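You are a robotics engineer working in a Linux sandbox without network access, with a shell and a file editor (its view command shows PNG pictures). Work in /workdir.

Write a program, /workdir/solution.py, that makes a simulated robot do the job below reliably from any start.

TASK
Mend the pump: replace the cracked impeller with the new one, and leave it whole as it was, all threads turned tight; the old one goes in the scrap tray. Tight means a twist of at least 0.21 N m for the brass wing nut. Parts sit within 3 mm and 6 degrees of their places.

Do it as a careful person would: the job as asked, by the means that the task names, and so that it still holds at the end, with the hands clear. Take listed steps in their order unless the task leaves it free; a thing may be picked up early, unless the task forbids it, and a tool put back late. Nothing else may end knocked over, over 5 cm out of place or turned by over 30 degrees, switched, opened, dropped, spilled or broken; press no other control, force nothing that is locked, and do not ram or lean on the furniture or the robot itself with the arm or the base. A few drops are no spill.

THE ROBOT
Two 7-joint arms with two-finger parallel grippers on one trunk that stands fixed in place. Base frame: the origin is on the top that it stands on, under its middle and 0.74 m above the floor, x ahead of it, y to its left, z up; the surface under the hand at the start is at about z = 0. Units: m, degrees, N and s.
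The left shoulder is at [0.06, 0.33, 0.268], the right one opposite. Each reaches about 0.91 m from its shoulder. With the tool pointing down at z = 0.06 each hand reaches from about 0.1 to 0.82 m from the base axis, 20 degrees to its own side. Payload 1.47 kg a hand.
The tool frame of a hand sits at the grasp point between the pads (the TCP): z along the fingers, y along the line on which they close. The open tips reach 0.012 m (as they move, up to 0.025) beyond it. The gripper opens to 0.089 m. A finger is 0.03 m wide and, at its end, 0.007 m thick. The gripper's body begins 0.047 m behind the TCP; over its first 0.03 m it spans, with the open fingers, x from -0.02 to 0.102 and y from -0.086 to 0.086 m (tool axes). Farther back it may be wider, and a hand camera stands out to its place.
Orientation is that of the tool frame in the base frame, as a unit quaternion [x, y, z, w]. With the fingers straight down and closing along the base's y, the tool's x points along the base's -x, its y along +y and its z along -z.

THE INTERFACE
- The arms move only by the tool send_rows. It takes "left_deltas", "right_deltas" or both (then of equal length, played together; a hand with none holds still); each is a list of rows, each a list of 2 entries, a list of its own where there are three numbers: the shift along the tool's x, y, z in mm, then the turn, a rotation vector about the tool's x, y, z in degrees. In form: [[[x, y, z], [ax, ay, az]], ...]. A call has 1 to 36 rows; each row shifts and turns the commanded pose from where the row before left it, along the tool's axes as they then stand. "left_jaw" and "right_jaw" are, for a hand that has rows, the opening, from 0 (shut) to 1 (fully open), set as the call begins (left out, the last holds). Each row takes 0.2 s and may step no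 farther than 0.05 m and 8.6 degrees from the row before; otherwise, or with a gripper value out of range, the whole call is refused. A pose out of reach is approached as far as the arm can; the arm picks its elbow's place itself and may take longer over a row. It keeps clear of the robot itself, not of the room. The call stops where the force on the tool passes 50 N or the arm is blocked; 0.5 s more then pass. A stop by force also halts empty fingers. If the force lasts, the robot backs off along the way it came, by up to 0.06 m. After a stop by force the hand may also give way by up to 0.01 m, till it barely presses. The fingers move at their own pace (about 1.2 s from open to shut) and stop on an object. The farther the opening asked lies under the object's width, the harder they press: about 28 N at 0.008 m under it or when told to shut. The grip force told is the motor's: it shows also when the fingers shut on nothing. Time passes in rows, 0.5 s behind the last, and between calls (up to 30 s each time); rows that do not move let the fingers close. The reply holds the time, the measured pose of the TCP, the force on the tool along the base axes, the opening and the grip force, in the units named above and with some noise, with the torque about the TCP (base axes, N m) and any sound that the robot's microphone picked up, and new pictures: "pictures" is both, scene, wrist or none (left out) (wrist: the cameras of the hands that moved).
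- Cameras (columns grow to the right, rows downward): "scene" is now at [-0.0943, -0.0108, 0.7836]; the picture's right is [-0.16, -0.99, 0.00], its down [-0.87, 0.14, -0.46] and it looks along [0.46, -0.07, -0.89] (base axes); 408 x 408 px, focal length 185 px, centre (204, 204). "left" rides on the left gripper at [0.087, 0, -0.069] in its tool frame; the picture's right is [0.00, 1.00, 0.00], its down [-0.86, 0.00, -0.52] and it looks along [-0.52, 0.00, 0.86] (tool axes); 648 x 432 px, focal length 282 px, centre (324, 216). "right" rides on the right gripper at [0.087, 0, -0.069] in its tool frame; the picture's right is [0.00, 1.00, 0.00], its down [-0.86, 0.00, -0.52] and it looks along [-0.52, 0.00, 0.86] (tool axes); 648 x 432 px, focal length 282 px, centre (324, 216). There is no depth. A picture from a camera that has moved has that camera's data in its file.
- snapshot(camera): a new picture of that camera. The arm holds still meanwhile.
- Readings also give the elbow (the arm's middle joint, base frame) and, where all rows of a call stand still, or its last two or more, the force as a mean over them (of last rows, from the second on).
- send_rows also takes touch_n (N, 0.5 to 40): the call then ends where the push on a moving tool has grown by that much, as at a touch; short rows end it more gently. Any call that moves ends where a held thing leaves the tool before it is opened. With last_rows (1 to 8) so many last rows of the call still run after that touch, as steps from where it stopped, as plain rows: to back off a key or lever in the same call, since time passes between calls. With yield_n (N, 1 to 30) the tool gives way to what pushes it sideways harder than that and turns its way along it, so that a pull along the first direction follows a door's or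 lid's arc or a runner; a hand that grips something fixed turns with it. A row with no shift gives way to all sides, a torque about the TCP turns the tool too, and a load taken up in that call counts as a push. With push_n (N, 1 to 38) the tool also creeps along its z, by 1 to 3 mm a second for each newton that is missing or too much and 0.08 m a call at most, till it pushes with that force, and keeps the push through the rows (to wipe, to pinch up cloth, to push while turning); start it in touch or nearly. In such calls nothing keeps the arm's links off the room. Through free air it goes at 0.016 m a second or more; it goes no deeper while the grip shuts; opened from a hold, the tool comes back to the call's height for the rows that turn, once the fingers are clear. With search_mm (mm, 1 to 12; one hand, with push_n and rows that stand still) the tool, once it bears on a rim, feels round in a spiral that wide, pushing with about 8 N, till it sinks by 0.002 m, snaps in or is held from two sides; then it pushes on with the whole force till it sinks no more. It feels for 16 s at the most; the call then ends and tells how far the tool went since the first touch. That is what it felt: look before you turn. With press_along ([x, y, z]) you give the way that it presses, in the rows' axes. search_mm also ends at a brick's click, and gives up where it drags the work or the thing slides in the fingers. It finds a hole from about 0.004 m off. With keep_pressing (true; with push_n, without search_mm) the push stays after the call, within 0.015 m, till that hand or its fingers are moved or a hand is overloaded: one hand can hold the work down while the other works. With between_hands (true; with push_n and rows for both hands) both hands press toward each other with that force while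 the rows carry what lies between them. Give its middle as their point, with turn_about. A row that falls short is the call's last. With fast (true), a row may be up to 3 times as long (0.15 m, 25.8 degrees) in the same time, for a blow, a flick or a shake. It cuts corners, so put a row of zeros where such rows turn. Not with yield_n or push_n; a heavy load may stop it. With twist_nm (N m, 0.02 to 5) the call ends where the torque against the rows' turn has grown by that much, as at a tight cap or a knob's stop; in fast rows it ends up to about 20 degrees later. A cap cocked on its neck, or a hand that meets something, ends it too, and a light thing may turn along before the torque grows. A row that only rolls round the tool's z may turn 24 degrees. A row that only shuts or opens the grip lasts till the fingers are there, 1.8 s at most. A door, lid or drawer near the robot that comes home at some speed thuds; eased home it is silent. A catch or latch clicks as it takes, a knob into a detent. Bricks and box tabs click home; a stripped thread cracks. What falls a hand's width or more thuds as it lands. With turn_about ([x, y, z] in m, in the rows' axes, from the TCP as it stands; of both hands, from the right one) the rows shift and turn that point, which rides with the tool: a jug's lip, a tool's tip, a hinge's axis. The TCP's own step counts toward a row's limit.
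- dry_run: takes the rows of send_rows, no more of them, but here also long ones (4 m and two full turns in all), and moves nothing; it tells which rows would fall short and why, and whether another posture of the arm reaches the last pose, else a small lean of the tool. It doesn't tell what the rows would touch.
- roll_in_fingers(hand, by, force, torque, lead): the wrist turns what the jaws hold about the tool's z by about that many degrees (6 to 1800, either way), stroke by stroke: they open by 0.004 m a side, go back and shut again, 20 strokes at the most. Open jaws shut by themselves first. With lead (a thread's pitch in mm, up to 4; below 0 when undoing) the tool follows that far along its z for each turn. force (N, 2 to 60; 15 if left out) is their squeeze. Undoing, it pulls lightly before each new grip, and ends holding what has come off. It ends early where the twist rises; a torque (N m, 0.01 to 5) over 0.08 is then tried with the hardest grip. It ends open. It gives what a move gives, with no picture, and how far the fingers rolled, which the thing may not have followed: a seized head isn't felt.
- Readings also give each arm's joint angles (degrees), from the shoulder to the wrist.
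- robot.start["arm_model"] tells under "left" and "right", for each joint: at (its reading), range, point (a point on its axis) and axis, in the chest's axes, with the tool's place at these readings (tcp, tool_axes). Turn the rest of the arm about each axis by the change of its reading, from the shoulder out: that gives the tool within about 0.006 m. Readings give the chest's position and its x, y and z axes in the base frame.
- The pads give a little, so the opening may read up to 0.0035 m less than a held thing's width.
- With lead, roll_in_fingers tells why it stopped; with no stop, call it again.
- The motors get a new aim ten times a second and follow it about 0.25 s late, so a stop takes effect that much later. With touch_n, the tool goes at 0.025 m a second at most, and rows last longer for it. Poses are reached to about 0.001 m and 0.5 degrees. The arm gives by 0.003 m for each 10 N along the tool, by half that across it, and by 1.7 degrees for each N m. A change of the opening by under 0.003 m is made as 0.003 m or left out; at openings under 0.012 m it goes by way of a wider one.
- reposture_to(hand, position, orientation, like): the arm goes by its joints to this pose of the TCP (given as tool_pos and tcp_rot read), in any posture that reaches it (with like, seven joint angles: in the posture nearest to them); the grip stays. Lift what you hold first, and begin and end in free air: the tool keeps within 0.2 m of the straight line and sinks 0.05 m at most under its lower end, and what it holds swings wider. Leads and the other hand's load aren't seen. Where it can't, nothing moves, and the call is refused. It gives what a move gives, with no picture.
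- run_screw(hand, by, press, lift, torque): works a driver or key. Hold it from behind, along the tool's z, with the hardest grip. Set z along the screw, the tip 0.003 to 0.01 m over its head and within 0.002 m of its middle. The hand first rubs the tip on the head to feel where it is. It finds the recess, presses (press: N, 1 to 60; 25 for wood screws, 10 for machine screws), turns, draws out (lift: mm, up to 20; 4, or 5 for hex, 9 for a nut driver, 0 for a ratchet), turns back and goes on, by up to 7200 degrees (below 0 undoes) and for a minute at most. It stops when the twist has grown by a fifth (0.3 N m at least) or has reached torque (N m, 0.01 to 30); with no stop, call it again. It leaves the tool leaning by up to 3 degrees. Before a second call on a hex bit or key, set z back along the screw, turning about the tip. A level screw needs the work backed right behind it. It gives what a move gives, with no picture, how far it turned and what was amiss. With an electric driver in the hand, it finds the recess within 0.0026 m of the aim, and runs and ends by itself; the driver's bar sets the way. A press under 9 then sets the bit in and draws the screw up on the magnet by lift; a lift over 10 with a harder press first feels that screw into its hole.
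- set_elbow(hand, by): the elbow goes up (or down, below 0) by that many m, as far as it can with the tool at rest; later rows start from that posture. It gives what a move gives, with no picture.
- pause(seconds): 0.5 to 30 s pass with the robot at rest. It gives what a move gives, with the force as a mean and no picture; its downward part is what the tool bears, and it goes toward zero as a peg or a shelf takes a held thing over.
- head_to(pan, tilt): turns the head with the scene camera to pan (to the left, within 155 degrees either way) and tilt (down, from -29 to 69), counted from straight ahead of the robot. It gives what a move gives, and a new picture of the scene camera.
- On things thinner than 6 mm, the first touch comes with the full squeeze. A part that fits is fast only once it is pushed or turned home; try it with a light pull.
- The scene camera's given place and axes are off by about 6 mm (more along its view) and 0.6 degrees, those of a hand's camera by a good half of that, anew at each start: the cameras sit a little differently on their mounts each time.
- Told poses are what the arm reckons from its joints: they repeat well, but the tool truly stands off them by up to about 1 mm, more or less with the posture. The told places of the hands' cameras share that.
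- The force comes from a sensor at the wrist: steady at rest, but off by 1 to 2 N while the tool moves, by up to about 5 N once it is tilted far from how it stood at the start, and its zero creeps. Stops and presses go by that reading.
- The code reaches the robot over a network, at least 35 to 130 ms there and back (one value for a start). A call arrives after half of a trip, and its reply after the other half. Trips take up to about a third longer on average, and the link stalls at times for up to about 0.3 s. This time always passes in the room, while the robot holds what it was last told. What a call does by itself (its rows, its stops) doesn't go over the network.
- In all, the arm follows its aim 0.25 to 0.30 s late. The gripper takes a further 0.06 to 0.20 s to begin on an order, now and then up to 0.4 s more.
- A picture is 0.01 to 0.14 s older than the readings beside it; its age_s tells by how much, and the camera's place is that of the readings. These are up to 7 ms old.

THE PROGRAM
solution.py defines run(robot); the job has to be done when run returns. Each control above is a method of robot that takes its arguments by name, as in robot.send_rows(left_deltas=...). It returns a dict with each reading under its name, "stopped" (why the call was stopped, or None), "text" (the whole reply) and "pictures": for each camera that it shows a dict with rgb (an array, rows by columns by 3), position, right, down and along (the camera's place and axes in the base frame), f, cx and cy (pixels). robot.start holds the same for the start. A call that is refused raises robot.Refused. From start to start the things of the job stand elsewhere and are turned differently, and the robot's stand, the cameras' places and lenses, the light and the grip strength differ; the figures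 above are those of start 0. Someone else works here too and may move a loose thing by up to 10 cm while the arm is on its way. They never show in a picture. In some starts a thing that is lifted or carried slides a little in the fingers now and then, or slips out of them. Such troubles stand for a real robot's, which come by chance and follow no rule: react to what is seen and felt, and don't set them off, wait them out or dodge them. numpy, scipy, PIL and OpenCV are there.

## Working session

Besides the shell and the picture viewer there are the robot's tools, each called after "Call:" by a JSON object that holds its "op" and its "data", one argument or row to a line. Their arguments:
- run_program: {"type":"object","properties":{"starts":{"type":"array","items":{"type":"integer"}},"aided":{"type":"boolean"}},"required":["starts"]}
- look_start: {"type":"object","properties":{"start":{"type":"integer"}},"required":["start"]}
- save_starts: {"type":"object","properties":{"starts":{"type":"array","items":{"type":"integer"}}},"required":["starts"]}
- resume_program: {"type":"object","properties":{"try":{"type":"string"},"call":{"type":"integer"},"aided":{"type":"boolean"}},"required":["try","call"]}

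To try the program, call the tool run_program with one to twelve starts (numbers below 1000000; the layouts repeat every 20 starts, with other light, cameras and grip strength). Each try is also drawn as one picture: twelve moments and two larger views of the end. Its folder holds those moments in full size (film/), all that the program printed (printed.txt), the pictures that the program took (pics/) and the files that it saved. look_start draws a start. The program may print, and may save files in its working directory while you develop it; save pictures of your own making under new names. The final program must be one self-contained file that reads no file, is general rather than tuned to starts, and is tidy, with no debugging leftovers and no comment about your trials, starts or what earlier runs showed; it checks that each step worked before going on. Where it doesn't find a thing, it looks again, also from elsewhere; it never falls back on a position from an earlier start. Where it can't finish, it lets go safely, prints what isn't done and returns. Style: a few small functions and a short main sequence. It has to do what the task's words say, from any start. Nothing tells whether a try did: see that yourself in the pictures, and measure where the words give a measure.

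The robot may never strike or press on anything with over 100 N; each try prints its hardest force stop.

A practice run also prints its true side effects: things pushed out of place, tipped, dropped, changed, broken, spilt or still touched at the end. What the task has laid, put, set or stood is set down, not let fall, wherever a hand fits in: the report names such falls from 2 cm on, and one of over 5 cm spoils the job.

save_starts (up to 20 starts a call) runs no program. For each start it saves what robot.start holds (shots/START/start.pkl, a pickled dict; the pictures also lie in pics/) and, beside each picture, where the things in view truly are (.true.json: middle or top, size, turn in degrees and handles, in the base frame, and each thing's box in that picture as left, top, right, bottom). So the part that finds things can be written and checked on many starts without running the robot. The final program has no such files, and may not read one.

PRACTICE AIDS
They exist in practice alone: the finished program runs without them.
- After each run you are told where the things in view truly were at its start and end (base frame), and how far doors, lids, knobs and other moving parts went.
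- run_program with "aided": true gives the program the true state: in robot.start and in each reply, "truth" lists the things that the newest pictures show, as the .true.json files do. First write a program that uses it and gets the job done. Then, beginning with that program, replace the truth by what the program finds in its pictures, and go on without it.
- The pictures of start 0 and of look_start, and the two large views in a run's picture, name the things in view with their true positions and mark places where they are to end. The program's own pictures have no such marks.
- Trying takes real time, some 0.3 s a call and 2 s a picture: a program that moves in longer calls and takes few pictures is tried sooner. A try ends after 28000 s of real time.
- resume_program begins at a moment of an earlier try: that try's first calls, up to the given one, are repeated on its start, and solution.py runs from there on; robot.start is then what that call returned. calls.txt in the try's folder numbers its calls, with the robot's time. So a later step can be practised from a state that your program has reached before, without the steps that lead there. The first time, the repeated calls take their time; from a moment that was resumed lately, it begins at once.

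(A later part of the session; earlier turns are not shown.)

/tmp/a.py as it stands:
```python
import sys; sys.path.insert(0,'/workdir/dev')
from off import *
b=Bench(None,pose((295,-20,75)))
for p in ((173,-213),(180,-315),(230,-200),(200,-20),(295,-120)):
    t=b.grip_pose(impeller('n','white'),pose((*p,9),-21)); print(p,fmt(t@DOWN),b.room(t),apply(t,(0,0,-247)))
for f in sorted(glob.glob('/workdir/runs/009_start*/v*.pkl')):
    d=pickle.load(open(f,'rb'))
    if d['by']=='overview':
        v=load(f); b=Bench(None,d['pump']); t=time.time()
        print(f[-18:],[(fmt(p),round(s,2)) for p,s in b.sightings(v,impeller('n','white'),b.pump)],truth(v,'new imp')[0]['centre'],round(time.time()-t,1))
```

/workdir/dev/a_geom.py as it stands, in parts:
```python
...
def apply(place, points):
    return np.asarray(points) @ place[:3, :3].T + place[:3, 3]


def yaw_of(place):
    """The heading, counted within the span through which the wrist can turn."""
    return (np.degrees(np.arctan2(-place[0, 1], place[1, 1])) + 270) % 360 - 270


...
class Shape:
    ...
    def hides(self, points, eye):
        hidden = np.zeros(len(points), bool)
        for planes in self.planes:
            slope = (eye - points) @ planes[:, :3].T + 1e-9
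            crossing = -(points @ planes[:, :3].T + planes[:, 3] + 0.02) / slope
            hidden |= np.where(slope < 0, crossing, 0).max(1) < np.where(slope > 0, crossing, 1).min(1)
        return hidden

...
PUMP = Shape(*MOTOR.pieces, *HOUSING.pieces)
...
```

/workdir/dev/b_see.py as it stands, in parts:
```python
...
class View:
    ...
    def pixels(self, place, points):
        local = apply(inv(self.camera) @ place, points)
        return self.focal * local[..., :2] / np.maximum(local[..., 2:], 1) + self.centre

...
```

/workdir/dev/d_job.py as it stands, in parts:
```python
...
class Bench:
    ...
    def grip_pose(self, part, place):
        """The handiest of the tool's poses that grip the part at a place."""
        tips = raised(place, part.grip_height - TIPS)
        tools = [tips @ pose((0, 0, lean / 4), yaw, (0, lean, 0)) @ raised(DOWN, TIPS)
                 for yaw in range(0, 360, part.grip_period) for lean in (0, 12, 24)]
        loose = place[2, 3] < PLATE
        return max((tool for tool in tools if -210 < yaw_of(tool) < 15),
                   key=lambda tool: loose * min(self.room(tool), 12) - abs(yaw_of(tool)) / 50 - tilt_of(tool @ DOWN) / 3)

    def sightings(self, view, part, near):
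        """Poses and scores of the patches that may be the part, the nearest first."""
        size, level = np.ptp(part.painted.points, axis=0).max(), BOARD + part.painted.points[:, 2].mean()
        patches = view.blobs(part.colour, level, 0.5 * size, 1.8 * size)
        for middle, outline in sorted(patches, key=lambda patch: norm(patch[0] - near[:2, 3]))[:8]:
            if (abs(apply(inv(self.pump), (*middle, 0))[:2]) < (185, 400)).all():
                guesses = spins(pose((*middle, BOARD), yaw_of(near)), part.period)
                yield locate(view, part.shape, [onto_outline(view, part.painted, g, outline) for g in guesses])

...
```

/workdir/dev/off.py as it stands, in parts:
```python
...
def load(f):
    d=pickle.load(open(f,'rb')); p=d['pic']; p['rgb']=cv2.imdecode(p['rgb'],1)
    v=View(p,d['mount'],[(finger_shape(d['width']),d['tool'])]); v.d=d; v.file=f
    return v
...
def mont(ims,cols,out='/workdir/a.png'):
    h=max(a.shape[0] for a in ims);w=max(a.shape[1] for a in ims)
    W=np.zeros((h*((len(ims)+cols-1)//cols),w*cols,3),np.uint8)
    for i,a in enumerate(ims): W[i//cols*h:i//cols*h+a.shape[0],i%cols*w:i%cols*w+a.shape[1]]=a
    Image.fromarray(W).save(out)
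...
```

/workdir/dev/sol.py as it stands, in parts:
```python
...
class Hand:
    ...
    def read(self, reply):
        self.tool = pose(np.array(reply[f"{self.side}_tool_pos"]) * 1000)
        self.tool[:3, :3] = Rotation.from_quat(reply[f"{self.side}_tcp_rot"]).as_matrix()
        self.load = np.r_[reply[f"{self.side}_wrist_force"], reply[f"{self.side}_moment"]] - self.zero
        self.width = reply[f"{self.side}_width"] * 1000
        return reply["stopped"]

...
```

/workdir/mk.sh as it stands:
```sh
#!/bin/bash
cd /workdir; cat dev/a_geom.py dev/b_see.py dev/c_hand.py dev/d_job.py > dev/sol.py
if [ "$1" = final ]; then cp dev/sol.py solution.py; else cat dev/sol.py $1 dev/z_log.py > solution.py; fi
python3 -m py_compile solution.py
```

```bash
cd /workdir && python3 - <<'E'
p='/workdir/dev/d_job.py'; s=open(p).read()
s=s.replace("""            if (abs(apply(inv(self.pump), (*middle, 0))[:2]) < (185, 400)).all():
""","""            spot, eye = apply(inv(self.pump), [(*middle, level), view.camera[:3, 3]])
            if (abs(spot[:2]) < (185, 400)).all() and not PUMP.hides(spot[None], eye)[0]:
""")
s=s.replace("-210 < yaw_of(tool) < 15","-255 < yaw_of(tool) < 15")
open(p,'w').write(s)
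E
./mk.sh; python3 /tmp/a.py | cut -c1-220 | awk 'NR==5 || NR%4==0'
```

```text
(200, -20) <200.0 -20.0 50.5 y-6.0 t0.0> 19.4595470367801 [200.  -20.  297.5]
(295, -120) <295.0 -120.0 50.5 y-6.0 t0.0> 0.0 [ 295.  -120.   297.5]
9_start1/v0043.pkl [('<269.4 -192.5 9.0 y14.0 t0.0>', np.float64(0.69))] [0.27, -0.192, 0.023] 0.1
_start16/v0016.pkl [('<317.5 -298.0 9.0 y43.3 t0.0>', np.float64(0.73))] [0.32, -0.297, 0.023] 0.1
_start16/v0072.pkl [('<317.8 -297.2 9.0 y43.1 t0.0>', np.float64(0.69))] [0.32, -0.296, 0.023] 0.1
_start19/v0046.pkl [('<176.9 -206.5 9.0 y-21.7 t0.0>', np.float64(0.62))] [0.177, -0.207, 0.023] 0.1
9_start2/v0016.pkl [('<259.3 89.2 9.0 y3.3 t0.0>', np.float64(0.59))] [0.261, 0.09, 0.023] 0.1
9_start2/v0055.pkl [('<272.3 156.3 9.0 y10.6 t0.0>', np.float64(0.66))] [0.275, 0.157, 0.023] 0.1
9_start8/v0044.pkl [('<175.0 -22.0 9.0 y-27.2 t0.0>', np.float64(0.78))] [0.179, -0.023, 0.023] 0.1
```

Call:
{"op": "run_program", "data": {
  "starts": [20,21,22,23,24,25,26,39],
  "aided": true
}}

```text
start 20: the program ran to its end; ended at 526 s after 360 calls; force stops 0; side effects: none; picture: runs/011_start20/film.png
truly, at the start (base frame, m): new impeller middle [0.189, -0.133, 0.023], turned 38.0 degrees; pump housing middle [0.295, 0.08, 0.106], turned -90.0 degrees; brass wing nut middle [0.295, 0.127, 0.129], turned -90.0 degrees; brass wing nut middle [0.295, 0.033, 0.129], turned -90.0 degrees; scrap tray top [0.37, -0.145, 0.013], turned -90.0 degrees; drain pump leaflet middle [0.565, 0.08, 0.133], turned -90.0 degrees; pump motor middle [0.295, 0.08, 0.071], turned -90.0 degrees; green work board middle [0.315, 0.08, 0.005], turned -90.0 degrees; scrap tray middle [0.37, -0.145, 0.02], turned -90.0 degrees
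truly, at the end (base frame, m): new impeller middle [0.189, 0.059, 0.024], turned 42.0 degrees; pump housing middle [0.223, -0.02, 0.04], turned -90.0 degrees; brass wing nut middle [0.255, -0.08, 0.02], turned -15.0 degrees; brass wing nut middle [0.255, 0.239, 0.02], turned -15.0 degrees; cracked impeller middle [0.37, -0.145, 0.027], turned -90.0 degrees; scrap tray top [0.37, -0.145, 0.013], turned -90.0 degrees; pump motor middle [0.295, 0.079, 0.071], turned -90.0 degrees; green work board middle [0.315, 0.08, 0.005], turned -90.0 degrees; yellow t-shirt middle [0.274, 0.614, 0.032], its own corners (two of the hem, then the upper outer ends) [[0.185, 0.606, 0.002], [0.259, 0.619, 0.001], [0.318, 0.516, 0.001], [0.215, 0.69, 0.001]], the middle of its top edge [0.361, 0.591, 0.002], 22% lying open; drain pump leaflet middle [0.565, 0.08, 0.133], turned -90.0 degrees; scrap tray middle [0.37, -0.145, 0.02], turned -90.0 degrees
y: r = fn(*a, **k)
             ~~^^^^^^^^^
  File "solution.py", line 653, in lower_onto
    raise Trouble(f"the {hand.held.name} does not go on")
<run_path>.Trouble: the new impeller does not go on

start 21: the program ran to its end; ended at 436 s after 259 calls; force stops 0; side effects: none; picture: runs/011_start21/film.png
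truly, at the start (base frame, m): new impeller middle [0.27, -0.192, 0.023], turned 105.0 degrees; pump housing middle [0.345, 0.08, 0.106], turned -90.0 degrees; brass wing nut middle [0.345, 0.127, 0.129], turned -90.0 degrees; brass wing nut middle [0.345, 0.033, 0.129], turned -90.0 degrees; scrap tray top [0.393, -0.114, 0.013], turned 171.0 degrees; scrap tray middle [0.393, -0.114, 0.02], turned 171.0 degrees; pump motor middle [0.345, 0.08, 0.071], turned -90.0 degrees; green work board middle [0.365, 0.08, 0.005], turned -90.0 degrees; drain pump leaflet middle [0.627, 0.101, 0.133], turned -90.0 degrees
truly, at the end (base frame, m): new impeller middle [0.27, -0.192, 0.023], turned 105.0 degrees; pump housing middle [0.273, 0.189, 0.04], turned -90.0 degrees; brass wing nut middle [0.281, -0.068, 0.02], turned -14.0 degrees; brass wing nut middle [0.305, 0.24, 0.02], turned -16.0 degrees; cracked impeller middle [0.381, -0.12, 0.115], turned -83.0 degrees; scrap tray top [0.385, -0.118, 0.013], turned 177.0 degrees; green work board middle [0.365, 0.08, 0.005], turned -90.0 degrees; yellow t-shirt middle [0.324, 0.614, 0.032], its own corners (two of the hem, then the upper outer ends) [[0.235, 0.606, 0.002], [0.309, 0.619, 0.001], [0.368, 0.516, 0.001], [0.265, 0.69, 0.001]], the middle of its top edge [0.411, 0.591, 0.002], 22% lying open; pump motor middle [0.381, -0.12, 0.092], turned -84.0 degrees; scrap tray middle [0.385, -0.118, 0.02], turned 177.0 degrees; drain pump leaflet middle [0.627, 0.101, 0.133], turned -90.0 degrees
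  try: r = fn(*a, **k)
             ~~^^^^^^^^^
  File "solution.py", line 626, in find_tray
    raise Trouble("the scrap tray is not to be seen")
<run_path>.Trouble: the scrap tray is not to be seen

start 22: the program ran to its end; ended at 403 s after 249 calls; force stops 0; side effects: pump motor was pushed out of place; picture: runs/011_start22/film.png
truly, at the start (base frame, m): new impeller middle [0.261, 0.09, 0.023], turned 4.0 degrees; pump housing middle [0.345, 0.03, 0.106], turned -90.0 degrees; brass wing nut middle [0.345, 0.077, 0.129], turned -90.0 degrees; brass wing nut middle [0.345, -0.017, 0.129], turned -90.0 degrees; scrap tray top [0.335, -0.256, 0.013], turned -167.0 degrees; scrap tray middle [0.335, -0.256, 0.02], turned -167.0 degrees; pump motor middle [0.345, 0.03, 0.071], turned -90.0 degrees; green work board middle [0.365, 0.03, 0.005], turned -90.0 degrees; drain pump leaflet middle [0.621, 0.023, 0.133], turned -91.0 degrees
truly, at the end (base frame, m): new impeller middle [0.261, 0.09, 0.023], turned 4.0 degrees; pump housing middle [0.42, -0.139, 0.04], turned -90.0 degrees; brass wing nut middle [0.306, 0.19, 0.02], turned -15.0 degrees; brass wing nut middle [0.297, -0.126, 0.02], turned -14.0 degrees; cracked impeller middle [0.34, -0.26, 0.118], turned -95.0 degrees; scrap tray top [0.34, -0.26, 0.013], turned -170.0 degrees; green work board middle [0.365, 0.03, 0.005], turned -90.0 degrees; yellow t-shirt middle [0.324, 0.564, 0.032], its own corners (two of the hem, then the upper outer ends) [[0.235, 0.556, 0.002], [0.309, 0.569, 0.001], [0.368, 0.466, 0.001], [0.265, 0.64, 0.001]], the middle of its top edge [0.411, 0.541, 0.002], 22% lying open; drain pump leaflet middle [0.621, 0.023, 0.133], turned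 -91.0 degrees; pump motor middle [0.34, -0.26, 0.092], turned -95.0 degrees; scrap tray middle [0.34, -0.26, 0.02], turned -170.0 degrees
  try: r = fn(*a, **k)
             ~~^^^^^^^^^
  File "solution.py", line 626, in find_tray
    raise Trouble("the scrap tray is not to be seen")
<run_path>.Trouble: the scrap tray is not to be seen

start 23: the program ran to its end; ended at 423 s after 268 calls; force stops 0; side effects: none; picture: runs/011_start23/film.png
truly, at the start (base frame, m): new impeller middle [0.224, -0.148, 0.023], turned -56.0 degrees; pump housing middle [0.295, 0.08, 0.106], turned -90.0 degrees; brass wing nut middle [0.295, 0.127, 0.129], turned -90.0 degrees; brass wing nut middle [0.295, 0.033, 0.129], turned -90.0 degrees; scrap tray top [0.344, -0.117, 0.013], turned 112.0 degrees; scrap tray middle [0.344, -0.117, 0.02], turned 112.0 degrees; pump motor middle [0.295, 0.08, 0.071], turned -90.0 degrees; drain pump leaflet middle [0.574, 0.088, 0.133], turned -90.0 degrees; green work board middle [0.315, 0.08, 0.005], turned -90.0 degrees
truly, at the end (base frame, m): new impeller middle [0.224, -0.148, 0.023], turned -56.0 degrees; pump housing middle [0.227, 0.196, 0.04], turned -90.0 degrees; brass wing nut middle [0.228, -0.068, 0.02], turned -16.0 degrees; brass wing nut middle [0.256, 0.24, 0.02], turned -15.0 degrees; cracked impeller middle [0.347, -0.124, 0.115], turned -87.0 degrees; scrap tray top [0.345, -0.118, 0.013], turned 112.0 degrees; green work board middle [0.315, 0.08, 0.005], turned -90.0 degrees; yellow t-shirt middle [0.274, 0.614, 0.032], its own corners (two of the hem, then the upper outer ends) [[0.185, 0.606, 0.002], [0.259, 0.619, 0.001], [0.318, 0.516, 0.001], [0.215, 0.69, 0.001]], the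 middle of its top edge [0.361, 0.591, 0.002], 22% lying open; pump motor middle [0.347, -0.124, 0.092], turned -87.0 degrees; scrap tray middle [0.345, -0.118, 0.02], turned 112.0 degrees; drain pump leaflet middle [0.574, 0.088, 0.133], turned -90.0 degrees
  try: r = fn(*a, **k)
             ~~^^^^^^^^^
  File "solution.py", line 626, in find_tray
    raise Trouble("the scrap tray is not to be seen")
<run_path>.Trouble: the scrap tray is not to be seen

start 24: the program ran to its end; ended at 399 s after 226 calls; force stops 0; side effects: none; picture: runs/011_start24/film.png
truly, at the start (base frame, m): new impeller middle [0.244, -0.108, 0.023], turned 168.0 degrees; pump housing middle [0.295, 0.13, 0.106], turned -90.0 degrees; brass wing nut middle [0.295, 0.177, 0.129], turned -90.0 degrees; brass wing nut middle [0.295, 0.083, 0.129], turned -90.0 degrees; scrap tray top [0.361, -0.045, 0.013], turned 122.0 degrees; drain pump leaflet middle [0.57, 0.183, 0.133], turned -90.0 degrees; scrap tray middle [0.361, -0.045, 0.02], turned 122.0 degrees; pump motor middle [0.295, 0.13, 0.071], turned -90.0 degrees; green work board middle [0.315, 0.13, 0.005], turned -90.0 degrees
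truly, at the end (base frame, m): new impeller middle [0.244, -0.108, 0.023], turned 168.0 degrees; pump housing middle [0.295, 0.129, 0.106], turned -90.0 degrees; brass wing nut middle [0.231, 0.286, 0.02], turned -14.0 degrees; brass wing nut middle [0.231, -0.019, 0.02], turned -15.0 degrees; scrap tray top [0.361, -0.045, 0.013], turned 123.0 degrees; pump motor middle [0.295, 0.129, 0.071], turned -90.0 degrees; green work board middle [0.315, 0.13, 0.005], turned -90.0 degrees; yellow t-shirt middle [0.274, 0.664, 0.032], its own corners (two of the hem, then the upper outer ends) [[0.185, 0.656, 0.002], [0.259, 0.669, 0.001], [0.318, 0.566, 0.001], [0.215, 0.74, 0.001]], the middle of its top edge [0.361, 0.641, 0.002], 22% lying open; drain pump leaflet middle [0.57, 0.183, 0.133], turned -90.0 degrees; scrap tray middle [0.361, -0.045, 0.02], turned 123.0 degrees
^^^^^^^^^^^^^^^^^^^^^^^^^^^^^^^^^^^^^^^^^^^^^^^^^^^^^^^^^
  File "solution.py", line 346, in travel
    raise Trouble(stopped or "a place is out of reach")
<run_path>.Trouble: a place is out of reach

start 25: the program ran to its end; ended at 200 s after 122 calls; force stops 0; side effects: none; picture: runs/011_start25/film.png
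truly, at the start (base frame, m): new impeller middle [0.197, -0.1, 0.023], turned -144.0 degrees; pump housing middle [0.295, 0.13, 0.106], turned -90.0 degrees; brass wing nut middle [0.295, 0.177, 0.129], turned -90.0 degrees; brass wing nut middle [0.295, 0.083, 0.129], turned -90.0 degrees; scrap tray top [0.327, -0.076, 0.013], turned 14.0 degrees; drain pump leaflet middle [0.565, 0.13, 0.133], turned -90.0 degrees; pump motor middle [0.295, 0.13, 0.071], turned -90.0 degrees; scrap tray middle [0.327, -0.076, 0.02], turned 14.0 degrees; green work board middle [0.315, 0.13, 0.005], turned -90.0 degrees
truly, at the end (base frame, m): new impeller middle [0.197, -0.1, 0.023], turned -144.0 degrees; pump housing middle [0.295, 0.13, 0.106], turned -90.0 degrees; brass wing nut middle [0.295, 0.177, 0.129], turned -90.0 degrees; brass wing nut middle [0.232, 0.287, 0.02], turned -15.0 degrees; scrap tray top [0.327, -0.076, 0.013], turned 14.0 degrees; pump motor middle [0.295, 0.13, 0.071], turned -90.0 degrees; green work board middle [0.315, 0.13, 0.005], turned -90.0 degrees; yellow t-shirt middle [0.274, 0.664, 0.032], its own corners (two of the hem, then the upper outer ends) [[0.185, 0.656, 0.002], [0.259, 0.669, 0.001], [0.318, 0.566, 0.001], [0.215, 0.74, 0.001]], the middle of its top edge [0.361, 0.641, 0.002], 22% lying open; drain pump leaflet middle [0.565, 0.13, 0.133], turned -90.0 degrees; scrap tray middle [0.327, -0.076, 0.02], turned 14.0 degrees
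^^^^^^^^^^^^^^^^^^^^^^^^^^^^^^^^^^^^^^^^^^^^^^^^^^^^^^^^^
  File "solution.py", line 346, in travel
    raise Trouble(stopped or "a place is out of reach")
<run_path>.Trouble: a place is out of reach

start 26: the program ran to its end; ended at 430 s after 261 calls; force stops 0; side effects: none; picture: runs/011_start26/film.png
truly, at the start (base frame, m): new impeller middle [0.184, -0.137, 0.023], turned -109.0 degrees; pump housing middle [0.295, 0.08, 0.106], turned -90.0 degrees; brass wing nut middle [0.295, 0.127, 0.129], turned -90.0 degrees; brass wing nut middle [0.295, 0.033, 0.129], turned -90.0 degrees; scrap tray top [0.361, -0.1, 0.013], turned 161.0 degrees; pump motor middle [0.295, 0.08, 0.071], turned -90.0 degrees; scrap tray middle [0.361, -0.1, 0.02], turned 161.0 degrees; drain pump leaflet middle [0.565, 0.08, 0.133], turned -90.0 degrees; green work board middle [0.315, 0.08, 0.005], turned -90.0 degrees
truly, at the end (base frame, m): new impeller middle [0.184, -0.137, 0.023], turned -109.0 degrees; pump housing middle [0.222, 0.188, 0.04], turned -90.0 degrees; brass wing nut middle [0.256, 0.24, 0.02], turned -17.0 degrees; brass wing nut middle [0.244, -0.077, 0.02], turned -16.0 degrees; cracked impeller middle [0.362, -0.096, 0.114], turned -87.0 degrees; scrap tray top [0.363, -0.099, 0.013], turned 162.0 degrees; green work board middle [0.315, 0.08, 0.005], turned -90.0 degrees; yellow t-shirt middle [0.274, 0.614, 0.032], its own corners (two of the hem, then the upper outer ends) [[0.185, 0.606, 0.002], [0.259, 0.619, 0.001], [0.318, 0.516, 0.001], [0.215, 0.69, 0.001]], the middle of its top edge [0.361, 0.591, 0.002], 22% lying open; pump motor middle [0.362, -0.096, 0.092], turned -87.0 degrees; scrap tray middle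 [0.363, -0.099, 0.02], turned 162.0 degrees; drain pump leaflet middle [0.565, 0.08, 0.133], turned -90.0 degrees
  try: r = fn(*a, **k)
             ~~^^^^^^^^^
  File "solution.py", line 626, in find_tray
    raise Trouble("the scrap tray is not to be seen")
<run_path>.Trouble: the scrap tray is not to be seen

start 39: the program ran to its end; ended at 501 s after 332 calls; force stops 0; side effects: none; picture: runs/011_start39/film.png
truly, at the start (base frame, m): new impeller middle [0.173, -0.213, 0.023], turned -21.0 degrees; pump housing middle [0.295, -0.02, 0.106], turned -90.0 degrees; scrap tray top [0.275, -0.261, 0.013], turned 2.0 degrees; drain pump leaflet middle [0.565, -0.02, 0.133], turned -90.0 degrees; pump motor middle [0.295, -0.02, 0.071], turned -90.0 degrees; scrap tray middle [0.275, -0.261, 0.02], turned 2.0 degrees; green work board middle [0.315, -0.02, 0.005], turned -90.0 degrees
truly, at the end (base frame, m): new impeller middle [0.282, -0.021, 0.106], turned -87.0 degrees; pump housing middle [0.352, 0.192, 0.04], turned -90.0 degrees; brass wing nut middle [0.391, -0.188, 0.02], turned -15.0 degrees; brass wing nut middle [0.255, 0.139, 0.02], turned -16.0 degrees; cracked impeller middle [0.275, -0.261, 0.027], turned -89.0 degrees; scrap tray top [0.275, -0.261, 0.013], turned 2.0 degrees; pump motor middle [0.295, -0.02, 0.071], turned -90.0 degrees; green work board middle [0.315, -0.02, 0.005], turned -90.0 degrees; yellow t-shirt middle [0.274, 0.514, 0.032], its own corners (two of the hem, then the upper outer ends) [[0.185, 0.506, 0.002], [0.259, 0.519, 0.001], [0.318, 0.416, 0.001], [0.215, 0.59, 0.001]], the middle of its top edge [0.361, 0.491, 0.002], 22% lying open; drain pump leaflet middle [0.565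, -0.02, 0.133], turned -90.0 degrees; scrap tray middle [0.275, -0.261, 0.02], turned 2.0 degrees
y: r = fn(*a, **k)
             ~~^^^^^^^^^
  File "solution.py", line 653, in lower_onto
    raise Trouble(f"the {hand.held.name} does not go on")
<run_path>.Trouble: the new impeller does not go on
```

```bash
cd /workdir && cat > sec.sh <<'E'
#!/bin/bash
# sec.sh run pattern nth lines
awk -v p="$2" -v n="${3:-1}" -v m="${4:-30}" '$0~p{c++} c>=n && k++<m' runs/$1/log.txt | sed 's/^ *//' | cut -c1-${5:-150}
E
chmod +x sec.sh; ./sec.sh 011_start21 '> close_on.*cracked' 1 22; grep -h 'reach' runs/011_start2[45]/log.txt | cut -c1-230 | grep '#'; ./sec.sh 011_start20 '> take' 1 42
```

```text
> close_on #233 . cracked impeller
#234 t405 move <345.0 79.9 144.6 y-0.1 t0.0> F 0.7 0.2 0.4 Mz 0.0 w36.7 g0 e542 q-116
#235 t407 move <345.4 80.7 118.8 y-0.1 t0.0> F -0.1 -0.3 -0.1 Mz 0.0 w36.7 g0 e535 q-114
#236 t409 shift <345.4 80.8 120.2 y-0.1 t0.0> F 0.2 -0.2 0.2 Mz 0.01 w36.7 g0 e535 q-114
#237 t410 shift <345.4 80.7 120.1 y-0.1 t0.0> F 0.1 0.0 0.2 Mz 0.0 w36.7 g0 e535 q-114
#238 t411 jaws <345.5 80.5 118.9 y-0.3 t0.1> F 0.1 -1.8 0.2 Mz 0.0 w14.9 g28 e535 q-114
LOOK v0239 
#240 t413 shift <345.5 80.4 118.9 y-0.3 t0.0> F 2.2 1.9 -6.5 Mz 0.0 w14.9 g28 e535 q-114
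#241 t414 shift <345.3 80.3 118.9 y-0.3 t0.0> F 3.2 3.2 -11.0 Mz 0.01 w14.9 g28 e535 q-114
#242 t415 shift <345.1 79.5 120.5 y-0.3 t0.2> F 0.2 -0.3 -16.7 Mz -0.01 w14.9 g28 e536 q-114
#243 t416 shift <345.5 79.4 123.1 y-0.3 t0.2> F 0.1 -0.1 -16.8 Mz 0.0 w14.9 g28 e536 q-114
#244 t419 shift <346.0 80.7 132.3 y-0.3 t0.2> F 0.1 0.3 -17.0 Mz -0.02 w14.9 g28 e538 q-114
#245 t420 shift <345.6 80.8 134.3 y-0.3 t0.2> F 0.2 -0.1 -16.9 Mz -0.01 w14.9 g28 e539 q-115
#246 t421 shift <346.0 80.6 137.4 y-0.3 t0.1> F 0.0 -0.1 -16.8 Mz -0.02 w14.9 g28 e539 q-115
#247 t422 shift <345.8 81.1 139.4 y-0.3 t0.2> F 0.2 -0.2 -17.0 Mz 0.0 w14.9 g28 e540 q-115
#248 t424 shift <346.1 80.9 142.5 y-0.3 t0.1> F 0.3 -0.2 -16.7 Mz -0.01 w14.9 g28 e540 q-115
#249 t425 shift <346.2 80.8 144.3 y-0.3 t0.1> F 0.0 -0.7 -16.7 Mz 0.0 w14.9 g28 e541 q-115
#250 t426 shift <345.6 80.8 145.0 y-0.3 t0.1> F 0.2 0.1 -16.7 Mz 0.01 w14.9 g29 e541 q-115
#251 t427 move <345.5 80.9 192.7 y-0.2 t0.2> F -0.1 -0.5 -17.0 Mz 0.0 w14.9 g28 e549 q-118
#252 t430 move <390.8 -112.3 193.7 y-0.3 t0.0> F -0.2 -0.3 -16.7 Mz -0.01 w14.9 g28 e564 q-153
> check_grasp #252 .
LOOK v0253 brass wing nut [305, 240, 20] y-16 t0; cracked impeller [390, -113, 167] y-90 t0
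      #217 t387 move <235.4 278.3 179.5 y0.1 t0.3> F 0.0 0.0 -0.3 Mz 0.0 w16.4 g27 e462 q-91 right hand out of reach, approached as far as the arm can: row 5 (row 5: the arm would meet the other arm; sho
      #223 t397 move <231.7 285.5 156.7 y0.2 t0.2> F -0.2 -0.2 0.2 Mz -0.01 w38.9 g0 e453 q-91 right hand out of reach, approached as far as the arm can: row 4 (row 4: the arm would meet the other arm; sho
      #226 t399 move <231.6 285.3 156.4 y0.2 t0.2> F -0.2 -0.2 0.1 Mz -0.01 w38.9 g0 e453 q-91 right hand out of reach, approached as far as the arm can: row 1 (row 1: the arm would meet the other arm; sho
      #113 t189 move <233.5 276.7 179.4 y-0.0 t0.2> F -0.2 0.5 0.2 Mz -0.01 w16.6 g28 e468 q-93 right hand out of reach, approached as far as the arm can: row 8 (row 8: the arm would meet the other arm; sho
      #119 t198 move <230.7 286.5 155.5 y0.1 t0.5> F -0.2 0.2 0.0 Mz 0.0 w38.9 g0 e456 q-93 right hand out of reach, approached as far as the arm can: row 4 (row 4: the arm would meet the other arm; sho
      #122 t200 move <231.0 286.4 155.4 y0.0 t0.5> F -0.2 0.1 0.0 Mz 0.0 w38.9 g0 e456 q-93 right hand out of reach, approached as far as the arm can: row 1 (row 1: the arm would meet the other arm; sho
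> take #267 . new impeller
> find #267 . new impeller
> overview #267 . -80
#268 t430 move <370.1 -144.6 177.6 y-0.7 t0.4> F 0.1 -0.2 0.4 Mz 0.0 w36.9 g0 e561 q-156
#269 t432 move <234.5 -0.3 274.2 y0.1 t0.3> F 0.2 -0.1 0.3 Mz 0.01 w88.9 g0 e548 q-133
LOOK v0270 cracked impeller [370, -145, 27] y-90 t0
= locate ['IMPELLER'] 6 <188.3 -132.6 9.0 y-45.0 t0.0> -> (<188.4 -133.2 9.0 y37.7 t0.0>, 0.84)
= locate ['IMPELLER'] 6 <116.1 -300.5 9.0 y-45.0 t0.0> -> (<116.2 -301.4 9.0 y-3.1 t0.0>, 0.11)
#271 t435 move <189.0 -133.1 176.1 y-7.0 t0.4> F 0.3 -0.1 0.2 Mz 0.0 w60.0 g0 e474 q-140
#272 t436 move <188.3 -134.0 86.4 y-7.5 t0.3> F -0.1 0.0 0.1 Mz 0.01 w60.0 g0 e514 q-140
LOOK v0273 
= locate ['IMPELLER'] 1 <188.4 -133.2 9.0 y37.7 t0.0> -> (<189.3 -133.0 9.0 y37.7 t0.0>, 0.83)
> close_on #273 . new impeller
#274 t437 move <188.3 -132.2 75.3 y-7.5 t0.5> F 0.0 0.2 0.3 Mz 0.01 w36.9 g0 e521 q-140
#275 t439 move <189.9 -133.1 49.8 y-7.5 t0.2> F 0.1 -0.1 -0.1 Mz 0.01 w36.9 g0 e540 q-140
#276 t440 shift <189.8 -133.0 50.7 y-7.5 t0.2> F 0.1 -0.2 0.2 Mz 0.0 w36.9 g0 e540 q-140
#277 t442 jaws <189.8 -133.1 50.7 y-7.5 t0.2> F 0.2 -0.3 0.2 Mz 0.01 w14.4 g28 e540 q-140
LOOK v0278 
> lower_onto #278 . (0, 0, 3.00) 26.00 .
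#279 t444 move <189.7 -133.1 193.7 y-7.3 t0.5> F 0.3 -0.1 0.1 Mz 0.0 w14.4 g28 e474 q-140
#280 t446 move <295.5 79.0 194.0 y-45.2 t0.1> F 0.1 0.2 0.1 Mz 0.01 w14.4 g28 e558 q-72
#281 t448 move <295.2 79.5 154.5 y-45.0 t0.3> F 0.3 -0.3 0.0 Mz 0.01 w14.4 g28 e553 q-68
> check_grasp #281 .
LOOK v0282 new impeller [295, 80, 127] y0 t0
= locate ['IMPELLER'] 3 <294.8 79.8 112.8 y0.1 t0.2> -> (<294.7 79.5 112.8 y-0.3 t0.2>, 0.75)
> see_pump #282 . . .
= locate ['MOTOR'] 1 <295.2 79.8 75.0 y-0.0 t0.0> -> (<294.8 79.5 75.0 y-0.0 t0.0>, 0.66)
#283 t449 move <295.2 79.8 145.0 y-45.0 t0.3> F 0.1 -0.2 0.2 Mz 0.0 w14.4 g28 e551 q-67
#284 t450 shift <295.2 79.6 142.5 y-45.0 t0.3> F 0.1 -0.2 0.3 Mz 0.01 w14.4 g28 e550 q-67
#285 t452 shift <295.4 79.7 141.3 y-45.0 t0.3> F 0.3 -0.5 2.8 Mz 0.01 w14.4 g28 e550 q-67
#286 t453 shift <295.5 79.8 141.0 y-45.0 t0.3> F -0.9 -2.2 7.2 Mz 0.01 w14.4 g28 e550 q-67
#287 t454 shift <295.5 79.7 141.0 y-45.0 t0.1> F -0.4 -0.7 6.9 Mz 0.01 w14.4 g28 e550 q-67
#288 t455 shift <295.7 79.7 140.9 y-45.0 t0.1> F -0.8 -1.2 8.3 Mz 0.01 w14.4 g27 e550 q-67
LOOK v0289 new impeller [295, 80, 113] y0 t0
#290 t456 move <295.3 78.1 151.2 y-44.7 t0.3> F 0.6 -0.2 0.1 Mz 0.0 w14.4 g28 e553 q-69
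> check_grasp #290 .
LOOK v0291 new impeller [295, 79, 123] y0 t0
= locate ['IMPELLER'] 3 <294.8 78.4 109.5 y0.1 t0.2> -> (<295.0 78.5 109.5 y0.4 t0.2>, 0.74)
> see_pump #291 . . .
= locate ['MOTOR'] 1 <294.8 79.5 75.0 y-0.0 t0.0> -> (<295.2 79.4 75.0 y-0.0 t0.0>, 0.67)
#292 t458 move <295.6 80.2 144.3 y-45.2 t0.3> F 0.2 -0.1 -0.1 Mz 0.01 w14.4 g28 e551 q-68
#293 t459 shift <296.4 79.0 144.4 y-45.2 t0.3> F 0.2 -0.3 -0.1 Mz 0.01 w14.4 g28 e551 q-68
```

```bash
cd /workdir && ./sec.sh 011_start20 '> close_on.*cracked' 1 24 | grep '^#' | cut -d' ' -f1,3-15; echo; ./sec.sh 011_start20 '#293 ' 1 90 | grep '^#' | grep -v move | cut -d' ' -f1,4-6,8-12 | paste - - ; echo; ./sec.sh 011_start39 '> close_on.*new' 1 40 | cut -d' ' -f1,3-20
```

```text
#244 move <295.1 80.0 143.7 y0.3 t0.3> F 0.1 -0.3 0.3 Mz 0.01 w36.9
#245 move <295.2 79.6 120.1 y-0.2 t0.5> F 0.2 0.0 0.2 Mz 0.02 w36.9
#246 jaws <295.3 79.8 120.1 y-0.2 t0.5> F 0.3 0.9 0.3 Mz 0.01 w14.8
#248 shift <295.3 79.6 120.2 y-0.2 t0.5> F 1.8 3.4 -6.0 Mz 0.01 w14.8
#249 shift <295.2 79.7 120.7 y-0.2 t0.5> F 1.8 2.5 -8.4 Mz 0.01 w14.8
#250 shift <295.0 79.6 123.0 y-0.3 t0.5> F 2.5 2.8 -9.6 Mz 0.01 w14.8
#251 shift <295.0 79.9 127.3 y-0.2 t0.3> F -1.2 -1.7 -8.1 Mz 0.0 w14.8
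#252 shift <295.4 80.3 129.3 y-0.3 t0.5> F -0.4 -2.5 -9.1 Mz 0.01 w14.8
#253 shift <295.5 80.3 132.5 y-0.2 t0.4> F 0.3 -0.7 -8.4 Mz 0.01 w14.8
#254 shift <295.1 80.0 135.1 y-0.3 t0.4> F -0.1 0.0 -8.1 Mz 0.01 w14.8
#255 shift <295.6 80.1 140.3 y-0.3 t0.4> F -0.6 -0.8 -1.7 Mz 0.0 w14.8
#256 shift <295.6 80.0 141.4 y-0.3 t0.3> F 0.0 0.3 -3.1 Mz 0.01 w14.8
#257 shift <295.6 80.0 145.3 y-0.3 t0.3> F -0.1 -0.2 0.0 Mz 0.01 w14.8
#258 shift <295.5 79.8 146.3 y-0.3 t0.3> F 0.2 -0.2 -0.1 Mz 0.01 w14.8
#259 move <295.1 80.2 194.2 y-0.3 t0.3> F 0.0 0.0 -0.2 Mz 0.01 w14.8
#260 move <368.4 -144.2 195.1 y-0.3 t0.5> F 0.0 0.1 0.1 Mz 0.01 w14.8

#293 <296.4 79.0 144.4 t0.3> F 0.2 -0.3 -0.1	#294 <296.4 78.8 142.4 t0.3> F -0.3 -0.1 -0.1
#295 <296.0 79.2 141.4 t0.2> F -0.8 -0.8 3.0	#296 <295.9 79.4 141.0 t0.2> F -1.5 -2.6 6.7
#297 <295.8 79.3 141.0 t0.3> F -0.9 -1.2 6.2	#298 <295.7 79.5 140.7 t0.2> F -1.2 -1.7 7.6
#299 <295.7 79.5 140.7 t0.3> F -1.4 -1.9 8.4	#304 <294.6 79.4 142.2 t0.5> F 0.1 0.0 0.1
#305 <295.2 79.6 141.3 t0.5> F 0.6 -0.6 2.8	#306 <295.4 79.9 141.0 t0.6> F -0.8 -2.2 6.2
#307 <295.4 79.8 141.0 t0.5> F -0.7 -1.1 6.6	#308 <295.4 79.9 140.7 t0.3> F -0.9 -1.6 7.8
#309 <295.4 79.9 140.7 t0.4> F 0.0 -1.9 8.2	#310 <295.6 80.0 140.2 t0.3> F -1.3 -2.2 9.5
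#315 <295.5 79.4 142.4 t0.3> F 0.1 -0.2 0.0	#316 <295.7 79.4 141.7 t0.4> F -1.1 -1.0 3.4
#317 <295.7 79.4 141.6 t0.5> F -1.9 -2.6 7.2	#318 <295.7 79.4 141.6 t0.5> F -1.9 -2.6 7.2
#319 <295.6 79.4 141.5 t0.1> F -0.7 -2.1 8.6	#324 <295.4 77.8 144.5 t0.3> F 0.2 -0.1 0.4
#325 <295.5 77.8 142.6 t0.3> F 0.0 -0.1 0.2	#326 <295.7 78.7 141.1 t0.2> F -0.1 -0.3 3.6
#327 <295.7 78.7 141.1 t0.2> F -0.7 -1.0 6.3	#328 <295.7 78.7 141.0 t0.2> F -0.8 -1.0 6.3
#329 <295.6 78.9 140.7 t0.3> F 0.0 -1.6 7.5	#330 <295.4 79.0 140.3 t0.1> F -0.3 -2.2 9.3
#335 <296.8 79.7 145.1 t0.4> F -0.1 0.0 0.3	#336 <297.0 79.6 144.1 t0.4> F 0.0 -0.2 0.0
#337 <296.9 78.3 144.8 t0.4> F 0.0 -0.3 -0.1	#338 <297.1 79.3 144.8 t0.4> F 0.0 -0.2 0.2
#339 <297.0 79.4 142.8 t0.4> F -0.1 -0.1 0.3	#340 <297.3 79.7 142.8 t0.4> F -0.8 -1.9 5.9
#341 <297.3 79.7 142.8 t0.3> F -0.8 -1.1 6.1	#342 <297.4 79.8 142.8 t0.4> F -1.1 -2.1 8.3
#347 <294.2 79.0 144.9 t0.3> F 0.4 -0.2 0.1	#348 <294.3 79.2 142.3 t0.3> F 0.1 -0.2 -0.1
#349 <294.9 79.4 141.4 t0.3> F 0.3 -1.1 2.6	#350 <294.8 79.5 141.4 t0.4> F 0.3 -3.0 6.8
#351 <294.8 79.5 141.4 t0.3> F 0.2 -2.4 8.2	

> #257 . new impeller
#258 move <178.5 -212.3 77.9 y8.9 t12.0> F 0.1 -0.4 0.2 Mz -0.01 w36.7 g0 e516 q-159
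#259 move <178.9 -211.5 52.3 y8.9 t12.0> F 0.1 -0.1 0.6 Mz -0.01 w36.7 g0 e535 q-160
#260 jaws <178.9 -211.6 52.2 y8.9 t12.0> F 0.2 0.0 0.7 Mz 0.0 w14.8 g27 e535 q-160
LOOK 
> #261 . (0, 0, 3.00) 26.00 .
#262 move <179.2 -211.9 199.7 y8.8 t12.1> F -0.2 -0.1 -0.2 Mz -0.01 w14.8 g28 e475 q-156
#263 move <298.8 -23.4 200.0 y-59.7 t12.0> F -0.1 -0.3 0.1 Mz -0.01 w14.8 g28 e563 q-87
#264 move <297.9 -24.2 155.3 y-59.6 t12.0> F 0.0 0.0 0.0 Mz 0.0 w14.8 g28 e565 q-89
> #264 .
LOOK new impeller [295, -20, 126] y-90 t0; brass wing nut [391, -188, 20] y-15 t0
= ['IMPELLER'] 3 <295.1 -19.8 112.1 y-89.8 t0.1> -> (<295.4 -19.6 112.3 y-89.5 t0.4>, 0.77)
> #265 . . .
= ['MOTOR'] 1 <295.2 -19.5 75.0 y0.1 t0.0> -> (<294.9 -19.5 75.0 y0.1 t0.0>, 0.73)
#266 move <297.2 -23.6 146.1 y-60.1 t11.7> F -0.1 -0.3 0.0 Mz 0.0 w14.8 g28 e565 q-88
#267 shift <297.2 -24.0 143.9 y-60.1 t11.7> F -0.1 -0.5 -0.1 Mz -0.02 w14.8 g28 e565 q-88
#268 shift <297.4 -23.9 143.1 y-60.1 t11.7> F -1.5 -1.7 5.2 Mz 0.0 w14.8 g28 e565 q-88
#269 shift <297.4 -23.9 143.1 y-60.1 t11.7> F -2.2 -2.8 7.3 Mz 0.01 w14.8 g28 e565 q-88
#270 shift <297.5 -23.9 143.1 y-60.1 t11.7> F -2.4 -2.6 7.2 Mz 0.0 w14.8 g28 e565 q-88
#271 shift <297.3 -23.7 143.1 y-60.1 t11.4> F -0.9 -0.9 7.8 Mz -0.01 w14.8 g28 e565 q-88
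#272 shift <297.3 -23.7 143.1 y-60.1 t11.4> F -1.8 -2.4 10.0 Mz -0.01 w14.8 g28 e565 q-88
LOOK new impeller [295, -19, 114] y-90 t1
#274 move <296.6 -25.0 151.3 y-60.1 t11.4> F 0.0 0.1 0.1 Mz -0.01 w14.8 g28 e565 q-87
> #274 .
LOOK new impeller [294, -21, 122] y-90 t1
= ['IMPELLER'] 3 <294.4 -20.7 108.2 y-90.0 t0.1> -> (<294.2 -20.1 108.3 y-90.8 t0.1>, 0.74)
> #275 . . .
= ['MOTOR'] 1 <294.9 -19.5 75.0 y0.1 t0.0> -> (<295.1 -19.3 75.0 y0.1 t0.0>, 0.71)
#276 move <298.0 -24.2 145.6 y-59.2 t11.5> F -0.2 -0.2 0.1 Mz -0.01 w14.8 g28 e565 q-88
#277 shift <298.2 -24.3 143.4 y-59.2 t11.5> F 0.0 -0.1 0.0 Mz -0.01 w14.8 g28 e565 q-88
#278 shift <298.4 -24.0 143.3 y-59.2 t11.5> F -1.2 -0.9 4.1 Mz 0.01 w14.8 g28 e565 q-89
#279 shift <298.6 -23.9 143.3 y-59.2 t11.4> F -3.2 -3.3 9.6 Mz 0.01 w14.8 g28 e565 q-89
LOOK new impeller [295, -20, 114] y-89 t1
#281 move <297.2 -24.5 152.6 y-59.2 t11.6> F 0.2 -0.2 -0.1 Mz 0.0 w14.8 g28 e565 q-88
> #281 .
LOOK new impeller [294, -20, 123] y-89 t1
= ['IMPELLER'] 3 <294.9 -19.3 109.6 y-90.0 t0.3> -> (<294.7 -19.5 109.6 y-89.4 t0.5>, 0.74)
> #282 . . .
= ['MOTOR'] 1 <295.1 -19.3 75.0 y0.1 t0.0> -> (<294.9 -19.5 75.0 y0.1 t0.0>, 0.73)
#283 move <296.7 -24.5 145.8 y-59.7 t11.6> F 0.1 -0.4 0.3 Mz -0.01 w14.8 g28 e565 q-88
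```

```bash
cd /workdir && cat > /tmp/a.py <<'E'
import sys; sys.path.insert(0,'/workdir/dev')
from off import *
ims=[]
fs=sorted(glob.glob('/workdir/runs/011_start39/v*.pkl'))+sorted(glob.glob('/workdir/runs/011_start2[02]/v*.pkl'))
c=[]
for f in fs:
    v=load(f); P=v.d['pump']
    if P is None: continue
    e=(inv(P)@v.camera)[:3,3]-(0,0,-30); u=v.pixels(P,np.array([[0,0,-30.]]))[0]
    if 40<u[0]<608 and 40<u[1]<390: c.append((np.degrees(np.arctan2(e[2],norm(e[:2]))),f,e,u))
c.sort(key=lambda x:x[0])
for el,f,e,u in c[:10]: print(round(el),f[-22:],e,u)
for el,f,e,u in [c[i] for i in (0,1,2,3,5,7)]:
    v=load(f); h=int(282*85/norm(e)*1.2); x,y=u.astype(int)
    a=np.pad(v.rgb.astype(np.uint8),((200,200),(200,200),(0,0)))[y+200-h:y+200+h,x+200-h:x+200+h]
    ims.append(cv2.resize(a,(400,400),interpolation=cv2.INTER_CUBIC))
mont(ims,3)
print([t for t in v.d['truth'] if 'motor' in t['name']])
E
python3 /tmp/a.py
```

```text
26 /011_start22/v0101.pkl [-137.73 -156.76  100.71] [600.17 336.81]
37 /011_start20/v0234.pkl [-156.79 -104.47  141.7 ] [465.4  303.48]
59 /011_start22/v0228.pkl [-88.43  -1.44 147.6 ] [323.82 216.46]
59 /011_start20/v0247.pkl [-85.78  -2.16 144.81] [329.67 213.13]
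59 /011_start39/v0230.pkl [-86.79  -1.3  146.5 ] [329.25 213.43]
61 /011_start20/v0018.pkl [-145.8   -84.46  299.16] [393.56 191.33]
61 /011_start39/v0114.pkl [-146.69  -83.79  299.98] [395.86 190.01]
61 /011_start20/v0270.pkl [-146.1   -82.88  299.33] [395.65 192.34]
61 /011_start39/v0223.pkl [-147.23  -82.1   300.61] [393.07 190.83]
61 /011_start39/v0206.pkl [-147.54  -82.48  301.5 ] [394.85 190.29]
[{'name': 'pump motor', 'centre': [0.295, 0.08, 0.071], 'size': [0.15, 0.1, 0.123], 'yaw': -90.0, 'tilt': 0, 'foot_top_z': [0.009, 0.132]}]
```

View /workdir/a.png

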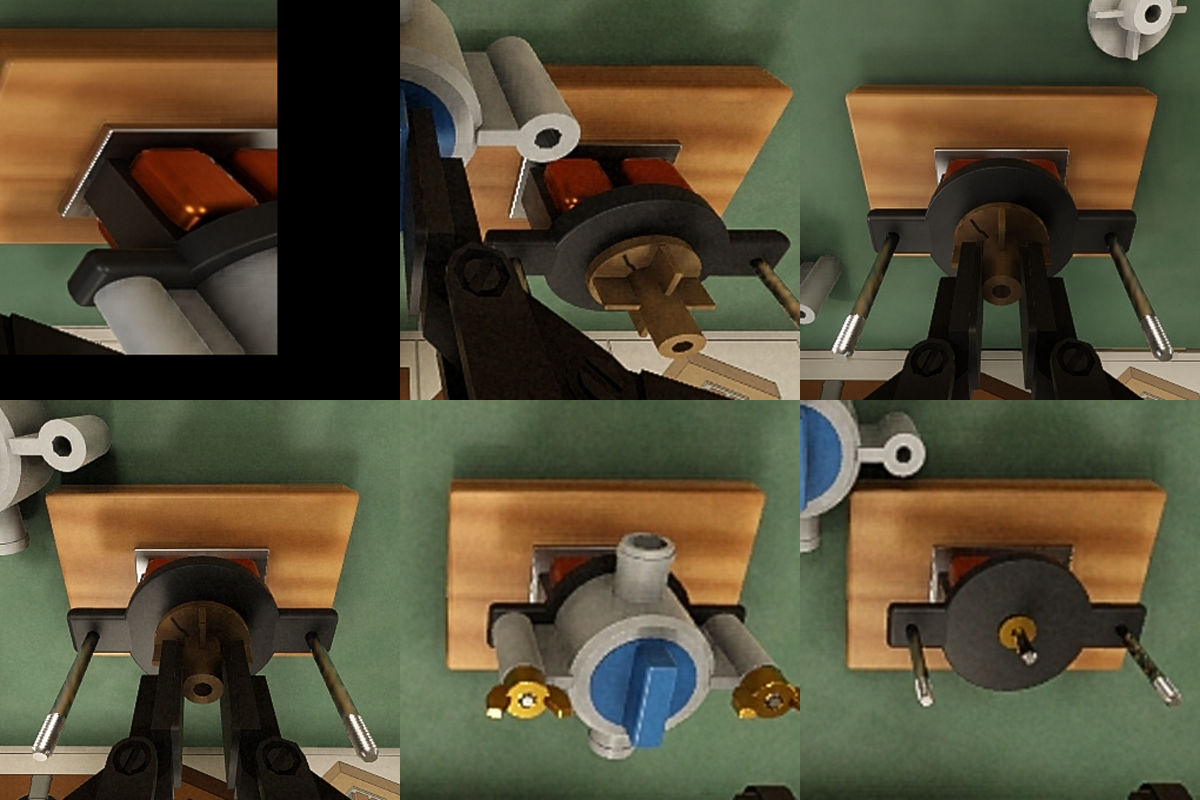

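```bash
cd /workdir && ls runs/011_start21/film; python3 -c "
from PIL import Image
import glob
for f in sorted(glob.glob('runs/011_start21/film/*'))[:2]: print(Image.open(f).size)
print(Image.open('runs/011_start21/film.png').size)
fs=sorted(glob.glob('runs/011_start21/film/*.*'))
ims=[Image.open(f).convert('RGB') for f in (fs[2],fs[7])]
w,h=ims[0].size
W=Image.new('RGB',(2*w,h))
for i,a in enumerate(ims): W.paste(a,(i*w,0))
W.save('a.png')
"
```

```text
00_0s.png
01_20s.png
02_43s.png
03_66s.png
04_88s.png
05_116s.png
06_146s.png
07_183s.png
08_232s.png
09_288s.png
10_359s.png
11_436s.png
(640, 400)
(640, 400)
(1280, 1000)
```

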